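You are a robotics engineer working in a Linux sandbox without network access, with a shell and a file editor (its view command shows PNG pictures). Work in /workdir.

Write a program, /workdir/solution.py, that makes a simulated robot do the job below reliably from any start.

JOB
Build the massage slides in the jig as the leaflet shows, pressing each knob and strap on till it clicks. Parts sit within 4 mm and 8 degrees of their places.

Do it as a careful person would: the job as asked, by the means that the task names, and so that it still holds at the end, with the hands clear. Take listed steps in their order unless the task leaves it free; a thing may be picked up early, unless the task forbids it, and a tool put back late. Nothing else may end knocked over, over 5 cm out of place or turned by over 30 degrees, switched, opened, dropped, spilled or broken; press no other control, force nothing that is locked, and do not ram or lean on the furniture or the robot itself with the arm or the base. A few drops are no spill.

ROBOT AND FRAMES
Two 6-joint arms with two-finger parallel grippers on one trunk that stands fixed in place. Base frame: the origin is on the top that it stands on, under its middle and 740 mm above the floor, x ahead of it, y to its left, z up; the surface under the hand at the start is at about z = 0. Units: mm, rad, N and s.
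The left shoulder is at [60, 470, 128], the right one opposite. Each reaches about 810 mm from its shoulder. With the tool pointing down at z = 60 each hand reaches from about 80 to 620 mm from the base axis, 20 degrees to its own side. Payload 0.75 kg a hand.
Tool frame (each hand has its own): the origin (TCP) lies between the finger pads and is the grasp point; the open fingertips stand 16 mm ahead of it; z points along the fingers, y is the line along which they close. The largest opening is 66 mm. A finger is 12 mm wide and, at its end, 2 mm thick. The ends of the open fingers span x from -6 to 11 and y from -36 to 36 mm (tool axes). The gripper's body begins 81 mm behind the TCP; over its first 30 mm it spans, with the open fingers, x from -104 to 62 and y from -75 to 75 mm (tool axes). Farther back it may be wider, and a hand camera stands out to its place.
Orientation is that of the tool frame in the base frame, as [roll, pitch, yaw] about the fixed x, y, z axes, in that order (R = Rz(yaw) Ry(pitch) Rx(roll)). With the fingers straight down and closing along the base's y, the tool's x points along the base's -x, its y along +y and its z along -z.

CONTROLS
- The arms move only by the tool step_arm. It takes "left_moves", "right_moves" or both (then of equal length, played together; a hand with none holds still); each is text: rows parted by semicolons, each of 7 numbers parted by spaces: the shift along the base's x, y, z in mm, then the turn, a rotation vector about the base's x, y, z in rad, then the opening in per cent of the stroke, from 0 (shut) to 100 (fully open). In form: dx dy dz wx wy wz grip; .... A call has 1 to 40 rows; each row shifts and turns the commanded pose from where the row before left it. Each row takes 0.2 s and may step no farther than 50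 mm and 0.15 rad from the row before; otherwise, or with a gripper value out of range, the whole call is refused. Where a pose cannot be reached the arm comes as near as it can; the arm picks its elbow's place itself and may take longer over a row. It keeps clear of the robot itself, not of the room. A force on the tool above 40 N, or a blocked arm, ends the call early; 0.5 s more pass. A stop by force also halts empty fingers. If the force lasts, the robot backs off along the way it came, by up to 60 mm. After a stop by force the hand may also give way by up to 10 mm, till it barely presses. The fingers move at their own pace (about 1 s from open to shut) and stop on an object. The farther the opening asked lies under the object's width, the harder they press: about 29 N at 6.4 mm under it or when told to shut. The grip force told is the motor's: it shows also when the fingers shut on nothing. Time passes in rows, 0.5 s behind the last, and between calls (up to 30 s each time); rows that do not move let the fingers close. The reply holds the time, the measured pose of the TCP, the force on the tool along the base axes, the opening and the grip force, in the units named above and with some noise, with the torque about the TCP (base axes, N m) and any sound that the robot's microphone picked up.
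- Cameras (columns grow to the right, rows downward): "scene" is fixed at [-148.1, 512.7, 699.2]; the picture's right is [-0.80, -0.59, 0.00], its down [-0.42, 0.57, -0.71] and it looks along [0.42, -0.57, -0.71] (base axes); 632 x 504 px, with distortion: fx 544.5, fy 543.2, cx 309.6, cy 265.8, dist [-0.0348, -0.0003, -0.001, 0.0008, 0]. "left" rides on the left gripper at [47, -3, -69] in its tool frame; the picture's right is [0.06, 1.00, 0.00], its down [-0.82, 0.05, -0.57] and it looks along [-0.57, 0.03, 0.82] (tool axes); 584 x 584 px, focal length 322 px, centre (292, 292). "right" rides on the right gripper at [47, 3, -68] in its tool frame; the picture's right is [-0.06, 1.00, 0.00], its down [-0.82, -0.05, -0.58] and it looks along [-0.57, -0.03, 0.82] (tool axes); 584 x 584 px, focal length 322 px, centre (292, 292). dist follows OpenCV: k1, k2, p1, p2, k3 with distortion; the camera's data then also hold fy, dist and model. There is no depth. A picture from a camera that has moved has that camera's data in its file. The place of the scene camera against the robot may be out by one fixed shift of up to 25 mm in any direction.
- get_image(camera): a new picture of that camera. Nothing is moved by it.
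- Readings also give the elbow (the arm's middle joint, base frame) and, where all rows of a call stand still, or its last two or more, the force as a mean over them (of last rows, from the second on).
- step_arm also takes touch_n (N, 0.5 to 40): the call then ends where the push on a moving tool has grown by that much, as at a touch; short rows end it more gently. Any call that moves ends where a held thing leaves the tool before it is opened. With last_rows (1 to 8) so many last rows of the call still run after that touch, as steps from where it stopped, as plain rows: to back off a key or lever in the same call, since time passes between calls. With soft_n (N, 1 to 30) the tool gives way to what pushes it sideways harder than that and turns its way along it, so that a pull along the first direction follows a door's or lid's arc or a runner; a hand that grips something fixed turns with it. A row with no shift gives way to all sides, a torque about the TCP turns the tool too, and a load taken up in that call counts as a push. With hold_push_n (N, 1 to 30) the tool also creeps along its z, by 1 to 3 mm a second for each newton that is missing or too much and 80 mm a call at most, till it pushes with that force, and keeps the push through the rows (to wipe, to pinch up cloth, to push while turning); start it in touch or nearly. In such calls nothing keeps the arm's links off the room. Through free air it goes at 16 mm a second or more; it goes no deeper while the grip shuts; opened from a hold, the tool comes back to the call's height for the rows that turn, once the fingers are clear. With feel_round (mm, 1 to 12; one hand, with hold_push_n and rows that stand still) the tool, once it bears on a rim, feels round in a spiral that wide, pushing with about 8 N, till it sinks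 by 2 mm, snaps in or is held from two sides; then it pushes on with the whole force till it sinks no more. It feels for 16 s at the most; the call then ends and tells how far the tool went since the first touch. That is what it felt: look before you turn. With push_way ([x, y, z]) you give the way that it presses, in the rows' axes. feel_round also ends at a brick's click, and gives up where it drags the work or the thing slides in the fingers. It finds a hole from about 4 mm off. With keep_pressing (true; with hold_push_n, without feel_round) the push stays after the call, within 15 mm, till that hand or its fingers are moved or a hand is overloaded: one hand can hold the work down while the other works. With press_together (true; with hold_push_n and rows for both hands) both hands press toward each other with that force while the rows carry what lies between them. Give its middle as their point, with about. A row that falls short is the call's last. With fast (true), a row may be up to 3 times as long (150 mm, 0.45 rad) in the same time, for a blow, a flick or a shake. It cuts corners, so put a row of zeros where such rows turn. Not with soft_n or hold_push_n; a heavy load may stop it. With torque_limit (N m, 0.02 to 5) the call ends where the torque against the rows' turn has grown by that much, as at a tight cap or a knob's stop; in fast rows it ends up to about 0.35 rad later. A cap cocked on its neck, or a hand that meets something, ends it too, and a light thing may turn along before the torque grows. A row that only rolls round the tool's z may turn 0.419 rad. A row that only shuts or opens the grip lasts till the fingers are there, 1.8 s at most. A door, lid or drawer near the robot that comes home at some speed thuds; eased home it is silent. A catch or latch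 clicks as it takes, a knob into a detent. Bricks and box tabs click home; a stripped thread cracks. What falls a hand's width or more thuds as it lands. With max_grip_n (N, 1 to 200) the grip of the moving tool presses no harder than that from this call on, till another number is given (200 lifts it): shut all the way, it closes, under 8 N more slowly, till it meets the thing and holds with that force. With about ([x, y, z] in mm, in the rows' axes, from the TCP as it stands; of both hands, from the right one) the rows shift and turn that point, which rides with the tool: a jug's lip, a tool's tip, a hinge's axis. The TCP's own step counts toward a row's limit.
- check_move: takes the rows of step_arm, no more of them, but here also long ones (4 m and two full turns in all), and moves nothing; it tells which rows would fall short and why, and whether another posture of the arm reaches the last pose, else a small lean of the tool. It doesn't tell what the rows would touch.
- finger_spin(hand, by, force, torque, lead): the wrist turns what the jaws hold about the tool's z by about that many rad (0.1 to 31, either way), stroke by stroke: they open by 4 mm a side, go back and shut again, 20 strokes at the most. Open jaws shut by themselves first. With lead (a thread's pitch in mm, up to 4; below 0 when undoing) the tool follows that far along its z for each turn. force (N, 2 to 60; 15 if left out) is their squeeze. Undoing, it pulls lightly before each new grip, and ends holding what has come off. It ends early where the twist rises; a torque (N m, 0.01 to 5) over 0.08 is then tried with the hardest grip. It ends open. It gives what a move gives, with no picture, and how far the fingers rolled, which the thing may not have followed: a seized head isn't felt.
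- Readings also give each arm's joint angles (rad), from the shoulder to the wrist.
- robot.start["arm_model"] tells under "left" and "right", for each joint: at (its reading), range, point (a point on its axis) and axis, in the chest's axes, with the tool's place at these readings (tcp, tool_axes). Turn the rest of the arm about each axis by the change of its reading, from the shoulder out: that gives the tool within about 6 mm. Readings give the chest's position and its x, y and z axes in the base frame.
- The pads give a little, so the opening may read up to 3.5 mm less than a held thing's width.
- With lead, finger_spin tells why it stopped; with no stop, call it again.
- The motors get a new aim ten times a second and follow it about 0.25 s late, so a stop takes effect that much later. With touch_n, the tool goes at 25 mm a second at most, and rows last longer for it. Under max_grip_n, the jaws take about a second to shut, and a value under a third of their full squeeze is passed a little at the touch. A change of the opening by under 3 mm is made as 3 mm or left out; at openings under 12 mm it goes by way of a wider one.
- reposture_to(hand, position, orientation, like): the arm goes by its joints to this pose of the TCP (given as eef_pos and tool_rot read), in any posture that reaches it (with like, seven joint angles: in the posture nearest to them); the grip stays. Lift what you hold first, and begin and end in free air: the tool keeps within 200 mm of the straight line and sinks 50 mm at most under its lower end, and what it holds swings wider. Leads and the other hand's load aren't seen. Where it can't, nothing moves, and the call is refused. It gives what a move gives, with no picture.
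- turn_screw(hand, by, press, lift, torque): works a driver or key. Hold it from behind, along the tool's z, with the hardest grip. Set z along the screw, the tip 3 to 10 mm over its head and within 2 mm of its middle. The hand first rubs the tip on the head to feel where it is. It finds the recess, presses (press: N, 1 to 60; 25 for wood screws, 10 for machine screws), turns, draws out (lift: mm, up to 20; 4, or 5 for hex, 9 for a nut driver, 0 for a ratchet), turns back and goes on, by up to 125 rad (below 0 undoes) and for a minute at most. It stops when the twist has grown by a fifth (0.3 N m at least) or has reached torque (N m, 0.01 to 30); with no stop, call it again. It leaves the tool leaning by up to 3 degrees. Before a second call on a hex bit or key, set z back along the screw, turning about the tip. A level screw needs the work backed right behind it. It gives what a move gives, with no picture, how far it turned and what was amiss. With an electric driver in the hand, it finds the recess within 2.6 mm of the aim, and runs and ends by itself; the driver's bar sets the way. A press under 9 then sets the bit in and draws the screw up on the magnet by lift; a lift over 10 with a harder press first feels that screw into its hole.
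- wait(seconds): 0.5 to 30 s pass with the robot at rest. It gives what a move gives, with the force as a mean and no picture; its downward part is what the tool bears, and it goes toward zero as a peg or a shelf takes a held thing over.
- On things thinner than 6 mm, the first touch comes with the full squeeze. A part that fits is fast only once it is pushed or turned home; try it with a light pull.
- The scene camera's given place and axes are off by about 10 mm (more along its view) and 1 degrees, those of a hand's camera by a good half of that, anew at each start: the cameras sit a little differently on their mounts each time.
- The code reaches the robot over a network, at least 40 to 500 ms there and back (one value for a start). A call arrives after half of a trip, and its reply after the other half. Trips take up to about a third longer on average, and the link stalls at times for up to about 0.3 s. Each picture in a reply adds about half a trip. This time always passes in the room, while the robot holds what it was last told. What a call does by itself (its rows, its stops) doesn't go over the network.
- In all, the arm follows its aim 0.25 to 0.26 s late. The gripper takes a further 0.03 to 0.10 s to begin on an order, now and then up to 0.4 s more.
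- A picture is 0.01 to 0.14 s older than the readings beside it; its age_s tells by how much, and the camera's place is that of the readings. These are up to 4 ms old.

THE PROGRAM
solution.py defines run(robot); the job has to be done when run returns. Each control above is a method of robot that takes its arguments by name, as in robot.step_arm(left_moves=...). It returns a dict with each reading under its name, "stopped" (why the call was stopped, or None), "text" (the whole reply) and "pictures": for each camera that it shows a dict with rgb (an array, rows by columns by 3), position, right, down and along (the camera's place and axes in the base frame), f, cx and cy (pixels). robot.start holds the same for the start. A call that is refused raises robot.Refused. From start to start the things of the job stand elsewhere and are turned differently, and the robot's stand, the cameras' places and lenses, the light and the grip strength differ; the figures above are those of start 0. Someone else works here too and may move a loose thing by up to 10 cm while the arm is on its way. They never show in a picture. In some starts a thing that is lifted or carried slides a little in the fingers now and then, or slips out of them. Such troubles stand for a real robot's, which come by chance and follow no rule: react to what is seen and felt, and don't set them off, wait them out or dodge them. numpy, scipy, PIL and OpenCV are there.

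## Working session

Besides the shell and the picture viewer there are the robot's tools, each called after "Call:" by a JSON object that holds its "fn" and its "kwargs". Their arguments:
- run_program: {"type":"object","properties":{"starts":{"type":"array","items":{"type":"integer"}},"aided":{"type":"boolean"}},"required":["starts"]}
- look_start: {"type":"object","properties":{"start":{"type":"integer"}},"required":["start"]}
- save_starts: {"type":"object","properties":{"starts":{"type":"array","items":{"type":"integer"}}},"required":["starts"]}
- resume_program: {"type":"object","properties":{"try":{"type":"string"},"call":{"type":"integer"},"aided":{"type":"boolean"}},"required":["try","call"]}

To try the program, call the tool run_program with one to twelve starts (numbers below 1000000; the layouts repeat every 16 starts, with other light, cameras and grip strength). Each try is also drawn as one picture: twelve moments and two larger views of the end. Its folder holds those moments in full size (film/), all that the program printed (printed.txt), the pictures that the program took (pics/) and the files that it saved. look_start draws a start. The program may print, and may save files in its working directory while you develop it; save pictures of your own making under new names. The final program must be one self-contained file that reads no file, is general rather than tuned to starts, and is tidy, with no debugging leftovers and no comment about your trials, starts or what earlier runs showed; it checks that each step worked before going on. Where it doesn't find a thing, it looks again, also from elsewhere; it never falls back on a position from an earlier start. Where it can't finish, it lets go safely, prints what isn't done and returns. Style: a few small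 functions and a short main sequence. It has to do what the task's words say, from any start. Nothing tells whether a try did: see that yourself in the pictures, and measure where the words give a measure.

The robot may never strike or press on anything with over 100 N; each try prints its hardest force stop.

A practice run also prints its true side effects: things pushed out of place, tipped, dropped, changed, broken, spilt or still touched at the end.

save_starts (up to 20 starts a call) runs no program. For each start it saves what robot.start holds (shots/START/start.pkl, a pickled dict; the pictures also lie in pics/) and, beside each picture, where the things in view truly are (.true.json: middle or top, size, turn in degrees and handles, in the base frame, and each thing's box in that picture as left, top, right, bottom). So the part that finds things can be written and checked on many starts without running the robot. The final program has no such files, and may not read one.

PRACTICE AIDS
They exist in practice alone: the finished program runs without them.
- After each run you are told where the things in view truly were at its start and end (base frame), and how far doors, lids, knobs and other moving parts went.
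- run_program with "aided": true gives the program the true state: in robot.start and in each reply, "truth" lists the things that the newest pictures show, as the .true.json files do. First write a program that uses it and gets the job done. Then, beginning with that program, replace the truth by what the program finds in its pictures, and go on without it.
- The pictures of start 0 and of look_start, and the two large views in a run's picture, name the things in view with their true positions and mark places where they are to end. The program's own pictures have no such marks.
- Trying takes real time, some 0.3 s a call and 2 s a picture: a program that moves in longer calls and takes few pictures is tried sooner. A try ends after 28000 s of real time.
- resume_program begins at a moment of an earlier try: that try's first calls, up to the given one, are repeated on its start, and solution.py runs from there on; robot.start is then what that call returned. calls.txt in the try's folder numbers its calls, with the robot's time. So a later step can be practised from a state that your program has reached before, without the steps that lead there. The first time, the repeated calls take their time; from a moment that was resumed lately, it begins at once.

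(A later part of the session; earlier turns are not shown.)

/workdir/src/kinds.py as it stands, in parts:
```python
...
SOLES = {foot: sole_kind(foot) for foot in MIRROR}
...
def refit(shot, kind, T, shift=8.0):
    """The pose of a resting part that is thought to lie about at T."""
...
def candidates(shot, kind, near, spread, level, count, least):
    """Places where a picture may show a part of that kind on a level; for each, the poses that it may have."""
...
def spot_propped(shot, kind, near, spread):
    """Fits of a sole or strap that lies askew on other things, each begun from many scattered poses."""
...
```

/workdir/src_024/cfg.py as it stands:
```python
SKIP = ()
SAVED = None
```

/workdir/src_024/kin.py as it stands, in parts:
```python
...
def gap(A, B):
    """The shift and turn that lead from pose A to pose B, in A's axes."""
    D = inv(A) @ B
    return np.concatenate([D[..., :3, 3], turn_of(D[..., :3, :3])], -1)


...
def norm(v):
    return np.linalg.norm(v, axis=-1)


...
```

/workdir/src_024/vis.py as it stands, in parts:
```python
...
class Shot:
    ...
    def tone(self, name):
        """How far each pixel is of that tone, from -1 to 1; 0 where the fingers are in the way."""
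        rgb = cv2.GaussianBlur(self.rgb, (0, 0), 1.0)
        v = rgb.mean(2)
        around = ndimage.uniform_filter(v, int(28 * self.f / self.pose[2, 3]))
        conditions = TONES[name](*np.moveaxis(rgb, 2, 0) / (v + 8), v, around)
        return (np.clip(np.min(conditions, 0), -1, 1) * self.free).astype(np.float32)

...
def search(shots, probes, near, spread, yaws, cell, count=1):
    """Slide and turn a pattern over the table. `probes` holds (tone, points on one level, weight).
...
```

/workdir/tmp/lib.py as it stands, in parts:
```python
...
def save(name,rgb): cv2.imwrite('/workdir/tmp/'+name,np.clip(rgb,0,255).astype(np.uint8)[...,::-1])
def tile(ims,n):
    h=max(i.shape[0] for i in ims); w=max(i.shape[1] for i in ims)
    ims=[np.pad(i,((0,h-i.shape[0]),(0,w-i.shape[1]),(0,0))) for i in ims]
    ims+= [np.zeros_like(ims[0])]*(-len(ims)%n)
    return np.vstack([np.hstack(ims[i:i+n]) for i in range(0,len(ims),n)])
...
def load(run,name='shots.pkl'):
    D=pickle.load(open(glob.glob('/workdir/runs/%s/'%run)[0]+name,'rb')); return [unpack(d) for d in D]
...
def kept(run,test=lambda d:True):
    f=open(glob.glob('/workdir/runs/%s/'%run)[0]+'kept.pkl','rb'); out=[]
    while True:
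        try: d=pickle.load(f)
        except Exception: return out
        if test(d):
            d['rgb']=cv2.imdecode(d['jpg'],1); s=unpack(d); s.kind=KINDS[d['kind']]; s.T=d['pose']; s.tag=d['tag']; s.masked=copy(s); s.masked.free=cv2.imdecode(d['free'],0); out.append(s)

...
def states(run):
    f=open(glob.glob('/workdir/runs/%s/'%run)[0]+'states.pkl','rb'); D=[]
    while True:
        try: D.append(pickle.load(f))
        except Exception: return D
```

```bash
cd /workdir/tmp; cat t15.py; echo ------; cat t17.py; echo -----; cat sub.py; cat resume.py; ls ../runs | tail -15; du -sh ../runs; df -h /workdir | tail -1
```

```text
from lib import *
import re
for r in sorted(glob.glob('../runs/02[345]_*')):
    run=r.split('/')[-1]
    L=open(r+'/log.txt').read().split('\n')
    S=kept(run,lambda d:d['tag']=='held' and d['kind']=='strap' and d['squash'][0] is not None)
    for i,s in enumerate(S):
        nxt=[l for l in L if l.startswith('[%d '%(s.n+1))]
        if not any('down 15.5' in l for l in nxt): continue
        after=[]
        for l in L:
            m=re.match(r'\[(\d+) ',l)
            if m and int(m[1])>s.n:
                if not ('down' in l or 'push' in l or 'said' in l): break
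                after.append(l)
        hs=[float(re.findall(r'-?\d+\.?\d*',l.split('[')[2])[2]) for l in after if 'said' not in l and l.count('[')>2]
        fs=[float(re.findall(r'-?\d+\.?\d*',l.split('[')[3])[2]) for l in after if 'said' not in l and l.count('[')>2]
        stuck=max([f for h,f in zip(hs,fs) if h>6],default=0)
        m=marks_of(s); R=s.tool[:3,:3]
        f0=fit(s.masked,s.T,m,(.01,)*3+(1e-4,)*3,(2,),R)
        f1=fit(s.masked,s.T,m,(3,3,3,.06,.06,.06),(8,6,5,4,3,3,2,2),R)
        g=gap(s.T,f1.pose); sd=np.sqrt(np.diag(inv(f1.weight)))
        print(run[2:].replace('_start','/'),s.n,'o%d'%s.d['opening'],'%.2f>%.2f'%(f0.share,f1.share),g[:3].round(1),np.degrees(g[3:]).round(1),'sd',np.degrees(sd[3:]).round(1),'F%.0f'%stuck,'snap' if any('snap' in l for l in after) else 'NO')
------
from lib import *
A=pickle.load(open('straps.pkl','rb'))
def shot_of(d):
    d=dict(d,rgb=cv2.imdecode(d['jpg'],1),truth=None); s=unpack(d); s.kind=STRAP; s.T=d['pose']; s.masked=copy(s); s.masked.free=cv2.imdecode(d['free'],0); return s
def tabs(a,held):
    goal=a['base']@frame((0,SLOT_Y,0))
    P=np.array([apply(inv(goal)@T@held,[(-36.5,0,-13),(36.5,0,-13)]) for T in a['tools']])
    if P[0,0,0]>0: P=P*(-1,-1,1)
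    return P-[(-36.5,0,0),(36.5,0,0)]
if __name__=='__main__':
  rows=[]
  for a in A:
    s=shot_of(a['d']); m=marks_of(s); R=s.tool[:3,:3]
    f1=fit(s.masked,s.T,m,(3,3,3,.06,.06,.06),(8,6,5,4,3,3,2,2),R)
    P0,P1=(tabs(a,inv(s.tool)@T) for T in (s.T,f1.pose)); Fz=np.array(a['F'])[:,2]
    h=P0[:,:,2].mean(1)+13; stuck=Fz[h>6].max(); k=1
    rows.append((stuck,'%s %d F%2.0f %s | old dx %s dy %s | new dx %s dy %s dz %s | stop %s'%(a['run'][2:].replace('_start','/'),a['n'],stuck,'snap' if a['snap'] else 'NO',P0[k,:,0].round(1),P0[k,:,1].round(1),P1[k,:,0].round(1),P1[k,:,1].round(1),P1[k,:,2].round(1),P1[np.where(h>6,Fz,-99).argmax(),:,2].round(1) if stuck>9 else '')))
  for r in sorted(rows): print(r[1])
-----
def sub(f,*pairs):
    s=open('/workdir/src/%s.py'%f).read()
    for a,b in pairs:
        assert s.count(a)==1,(f,a,s.count(a))
        s=s.replace(a,b)
    open('/workdir/src/%s.py'%f,'w').write(s)
import sys,pickle,glob,base64,zlib
if len(sys.argv)<2 or sys.argv[1]=='-':
    open('/workdir/src/cfg.py','w').write('SKIP = %s\nSAVED = None\n'%(sys.argv[2] if len(sys.argv)>2 else '()')); sys.exit()
f=open(glob.glob('/workdir/runs/%s/'%sys.argv[1])[0]+'states.pkl','rb'); D=[]
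while True:
    try: D.append(pickle.load(f))
    except Exception: break
if len(sys.argv)<3: print([(d['n'],d['job']) for d in D]); sys.exit()
S=[d for d in D if d['n']==int(sys.argv[2])][-1]
open('/workdir/src/cfg.py','w').write('SKIP = %s\nSAVED = %r\n'%(sys.argv[3] if len(sys.argv)>3 else '()',base64.b64encode(zlib.compress(pickle.dumps(S))).decode()))
024_start60
024_start61
024_start62
025_start64
025_start65
025_start66
025_start67
025_start69
025_start70
025_start71
025_start73
025_start75
025_start76
025_start77
025_start78
6.2G	../runs
/dev/vda        252G  7.9G   74G  10% /
```

```bash
cd /workdir/tmp; for r in 65 66 75; do python3 - <<EOF
from lib import *
import collections
S=kept('025_start$r',lambda d:False)
f=open('/workdir/runs/025_start$r/kept.pkl','rb'); L=[]
while True:
    try: d=pickle.load(f)
    except Exception: break
    L.append((d['n'],d['tag'],d['kind']))
print($r,len(L),[ (n,t,k[:5]) for n,t,k in L if t in('hunt','inspect')][-14:])
EOF
grep -n "TROUBLE\|DONE" ../runs/025_start$r/log.txt | grep -m2 "not seen" ; done
```

```text
65 252 [(81, 'hunt', 'red k'), (135, 'inspect', 'red k'), (155, 'hunt', 'red k'), (175, 'hunt', 'red k'), (177, 'inspect', 'red k'), (336, 'inspect', 'red k'), (454, 'hunt', 'green'), (559, 'hunt', 'white'), (683, 'hunt', 'strap'), (774, 'hunt', 'strap'), (911, 'hunt', 'strap'), (941, 'hunt', 'strap'), (1052, 'hunt', 'strap'), (1299, 'hunt', 'strap')]
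493:[757 1446s] TROUBLE the right sole is not seen under the strap
513:[785 1511s] TROUBLE the right sole is not seen under the strap
66 180 [(717, 'inspect', 'green'), (723, 'hunt', 'green'), (725, 'inspect', 'green'), (729, 'inspect', 'green'), (733, 'inspect', 'green'), (744, 'inspect', 'green'), (748, 'inspect', 'green'), (750, 'inspect', 'green'), (752, 'hunt', 'green'), (754, 'inspect', 'green'), (758, 'hunt', 'green'), (769, 'inspect', 'green'), (781, 'inspect', 'green'), (783, 'hunt', 'green')]
75 246 [(884, 'inspect', 'white'), (886, 'hunt', 'white'), (888, 'hunt', 'white'), (890, 'inspect', 'white'), (894, 'hunt', 'white'), (896, 'inspect', 'white'), (898, 'hunt', 'white'), (900, 'hunt', 'white'), (902, 'hunt', 'white'), (904, 'hunt', 'white'), (906, 'hunt', 'white'), (908, 'hunt', 'white'), (910, 'hunt', 'white'), (912, 'inspect', 'white')]
```

```bash
cd /workdir/tmp; cat > t18.py <<'EOF'
from lib import *
ims=[]
for run,ns in (('025_start65',(774,911,941,1052,1299)),('025_start66',(723,752,758,783)),('025_start75',(886,898,906))):
    for s in kept(run,lambda d:d['n'] in ns and d['tag']=='hunt'):
        im=cv2.resize(s.rgb.clip(0,255).astype(np.uint8),None,fx=.6,fy=.6,interpolation=cv2.INTER_AREA); cv2.putText(im,'%s %d'%(run[9:],s.n),(5,18),0,0.6,(0,0,255),2); ims.append(im)
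save('m.png',tile(ims,4))
EOF
python3 t18.py
```

```text
(no output)
```

View /workdir/tmp/m.png

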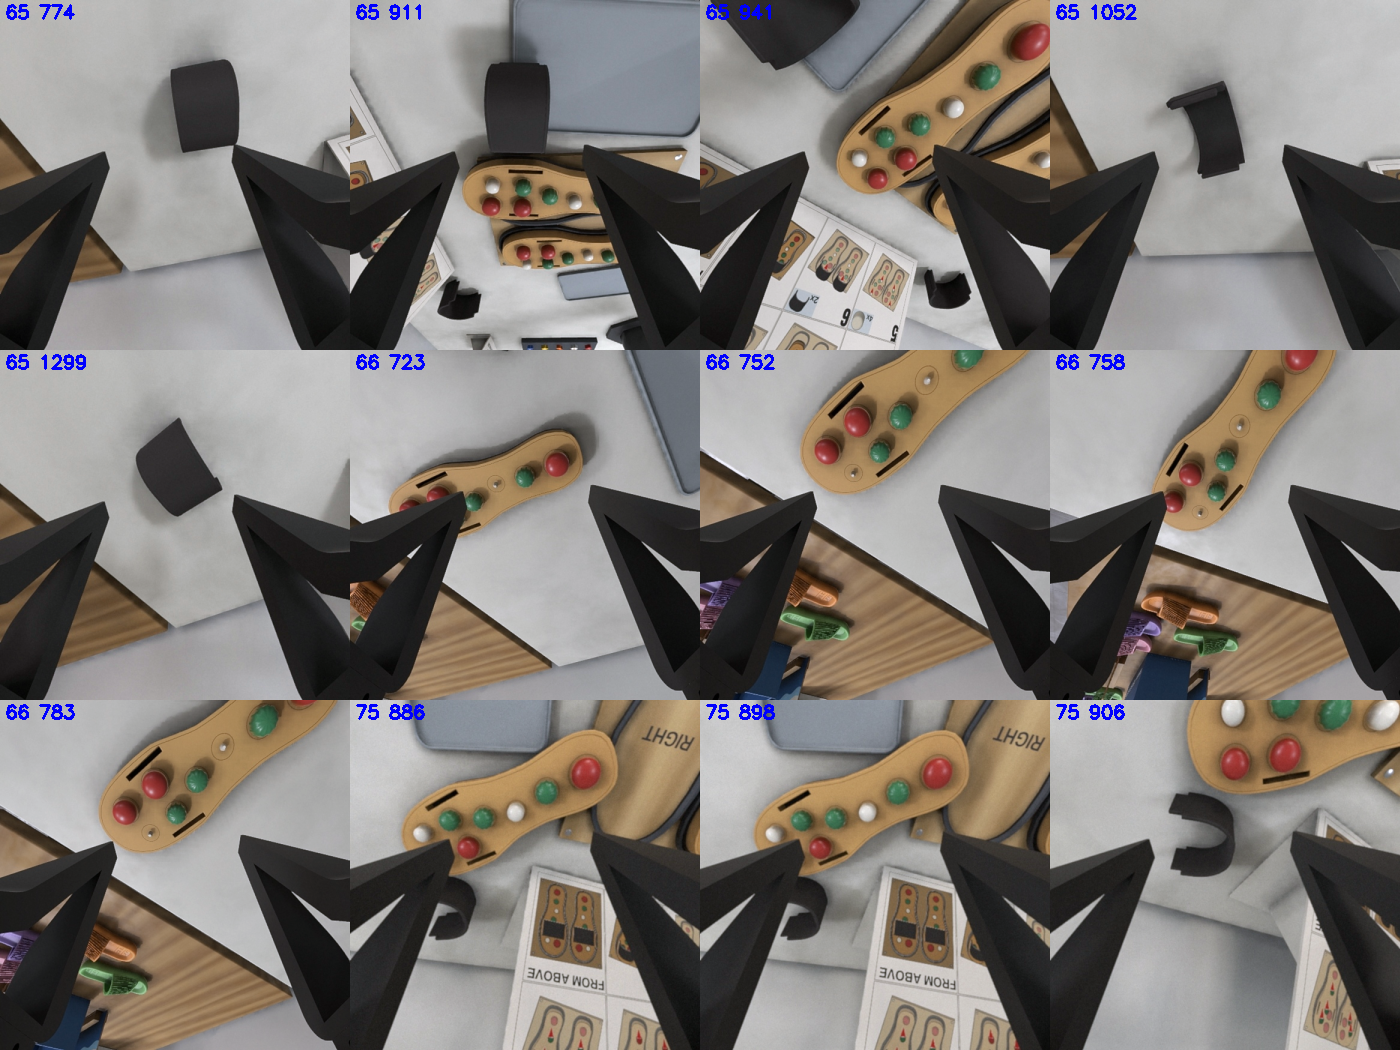

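```bash
cd /workdir/tmp; cat > t19.py <<'EOF'
from lib import *
ims=[]
for run,ns in (('025_start65',(911,941)),('025_start66',(723,752,758,783)),('025_start75',(886,898))):
    for s in kept(run,lambda d:d['n'] in ns and d['tag']=='hunt'):
        near=s.T[:3,3]; out=[]
        m=copy(s); col=(np.maximum(s.tone('red'),s.tone('green'))>0).astype(np.uint8)
        m.free=s.free*(cv2.dilate(col,np.ones((9,9),np.uint8))==0)
        for v in (s,m):
          for kind in SOLES.values():
            c=list(candidates(v,kind,near,170,0,1,0.0)); f=refit(v,kind,c[0][0]) if c else None
            sc=search([v],kind.rests[0].probes,near,170,kind.rests[0].yaws,kind.cell,1)[0][0]
            p=spot_propped(v,kind._replace(least=0.3),near,170)
            out.append('%s sc%.2f %.2f/%d | %s'%(kind.name[0],sc,f.share,f.count,' '.join('%.2f/%d'%(q.share,q.count) for q in p)))
        print(run[9:],s.n,' || '.join(out),flush=True)
EOF
time python3 t19.py
```

```text
65 911 r sc0.44 0.14/75 |  || l sc0.43 0.16/84 |  || r sc0.39 0.16/51 |  || l sc0.39 0.19/67 | 
65 941 r sc0.48 0.20/100 |  || l sc0.48 0.16/80 |  || r sc0.46 0.19/71 |  || l sc0.44 0.14/53 | 
66 723 r sc0.62 0.58/201 | 0.58/205 || l sc0.62 0.80/285 | 0.80/286 || r sc0.62 0.64/161 | 0.64/180 || l sc0.62 0.90/239 | 0.90/239
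66 752 r sc0.53 0.45/187 | 0.51/209 || l sc0.54 0.87/367 | 0.87/367 || r sc0.54 0.45/149 | 0.55/178 || l sc0.55 0.99/300 | 0.99/300
66 758 r sc0.58 0.41/187 | 0.50/219 || l sc0.57 0.79/352 | 0.78/350 || r sc0.59 0.48/155 | 0.58/185 || l sc0.58 0.94/284 | 0.95/285
66 783 r sc0.58 0.42/190 | 0.44/196 || l sc0.59 0.86/388 | 0.86/388 || r sc0.59 0.45/155 | 0.57/192 || l sc0.60 0.98/313 | 0.98/313
75 886 r sc0.53 0.73/337 | 0.73/338 || l sc0.52 0.35/162 | 0.51/236 0.30/154 || r sc0.53 0.88/280 | 0.88/279 0.36/156 || l sc0.53 0.40/145 | 0.57/200
75 898 r sc0.54 0.72/332 | 0.71/329 || l sc0.54 0.34/160 | 0.52/238 0.32/156 || r sc0.55 0.86/271 | 0.86/269 0.33/157 || l sc0.55 0.43/155 | 0.56/195 0.34/151
real	1m13.755s
user	1m13.449s
sys	0m0.337s
```

```bash
cd /workdir/tmp; cat > t20.py <<'EOF'
from lib import *
# how far does the sole's pose under a knob differ from its home?
R=[]
for r in sorted(glob.glob('../runs/02[35]_*')):
    run=r.split('/')[-1]; G=[]
    for D in states(run):
        for name,pose,home in D['things']:
            if 'sole' in name and home is not None and not isinstance(home,bool): G.append(gap(home,pose))
    G=np.array(G); print(run,len(G),'xy %.1f z %.1f %.1f tilt %.1f yaw %.1f'%(norm(G[:,:2]).max(),G[:,2].min(),G[:,2].max(),np.degrees(norm(G[:,3:5]).max()),np.degrees(abs(G[:,5]).max())))
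EOF
python3 t20.py; grep -h "seated" ../runs/02[35]_*/log.txt | sed 's/.*seated//' | sort | awk 'NR%4==0'; grep -h "  base" ../runs/02[35]_*/log.txt | awk '{print $4}' | sort -n | uniq -c | head -30 | tr '\n' ';'
```

```text
023_start32 50 xy 5.6 z -0.4 0.7 tilt 0.7 yaw 0.4
023_start34 46 xy 1.8 z -0.2 0.5 tilt 0.6 yaw 0.8
023_start35 47 xy 3.3 z -0.6 0.2 tilt 0.5 yaw 0.8
023_start37 45 xy 1.5 z -0.2 0.6 tilt 0.5 yaw 0.4
023_start38 44 xy 2.7 z -0.6 0.0 tilt 0.3 yaw 0.9
023_start39 47 xy 3.7 z -1.6 0.0 tilt 0.8 yaw 0.8
023_start41 41 xy 2.3 z -1.2 0.1 tilt 0.4 yaw 0.2
023_start42 43 xy 2.4 z -2.5 1.2 tilt 1.2 yaw 0.5
 0.8 144 [ 0.63 -0.89 -1.03 -0.   -0.01 -0.01]
 0.82 168 [-0.79 -0.2  -0.77  0.   -0.    0.01]
 0.83 95 [0.12 2.12 1.12 0.02 0.   0.  ]
 0.86 169 [-0.45 -0.67 -0.93  0.   -0.    0.01]
 0.89 94 [ 0.26  1.11 -0.61  0.    0.   -0.02]
 0.91 132 [-0.32 -0.37 -1.12 -0.    0.01  0.  ]
 0.94 130 [-0.06 -1.07 -1.13  0.    0.01  0.  ]
 0.96 126 [ 0.91 -0.56 -1.02  0.    0.   -0.  ]
 0.97 130 [ 0.89 -0.19 -1.03  0.    0.   -0.  ]
 0.98 127 [ 0.79  0.29 -1.02  0.    0.   -0.01]
 0.99 114 [ 0.95 -0.55 -1.    0.    0.    0.  ]
      5 0.0;      1 0.18;      1 0.19;      3 0.2;      4 0.21;      1 0.24;      3 0.26;      1 0.28;      2 0.29;      2 0.32;      1 0.33;      1 0.58;      2 0.63;      1 0.65;      2 0.67;      2 0.68;      1 0.69;      1 0.71;      2 0.73;      1 0.75;      1 0.76;      1 0.77;      3 0.78;      1 0.79;      1 0.81;      2 0.83;      1 0.84;      3 0.85;      4 0.86;      3 0.87;Traceback (most recent call last):
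  File "/workdir/tmp/t20.py", line 9, in <module>
    G=np.array(G); print(run,len(G),'xy %.1f z %.1f %.1f tilt %.1f yaw %.1f'%(norm(G[:,:2]).max(),G[:,2].min(),G[:,2].max(),np.degrees(norm(G[:,3:5]).max()),np.degrees(abs(G[:,5]).max())))
                                                                                   ~^^^^^^
IndexError: too many indices for array: array is 1-dimensional, but 2 were indexed
```

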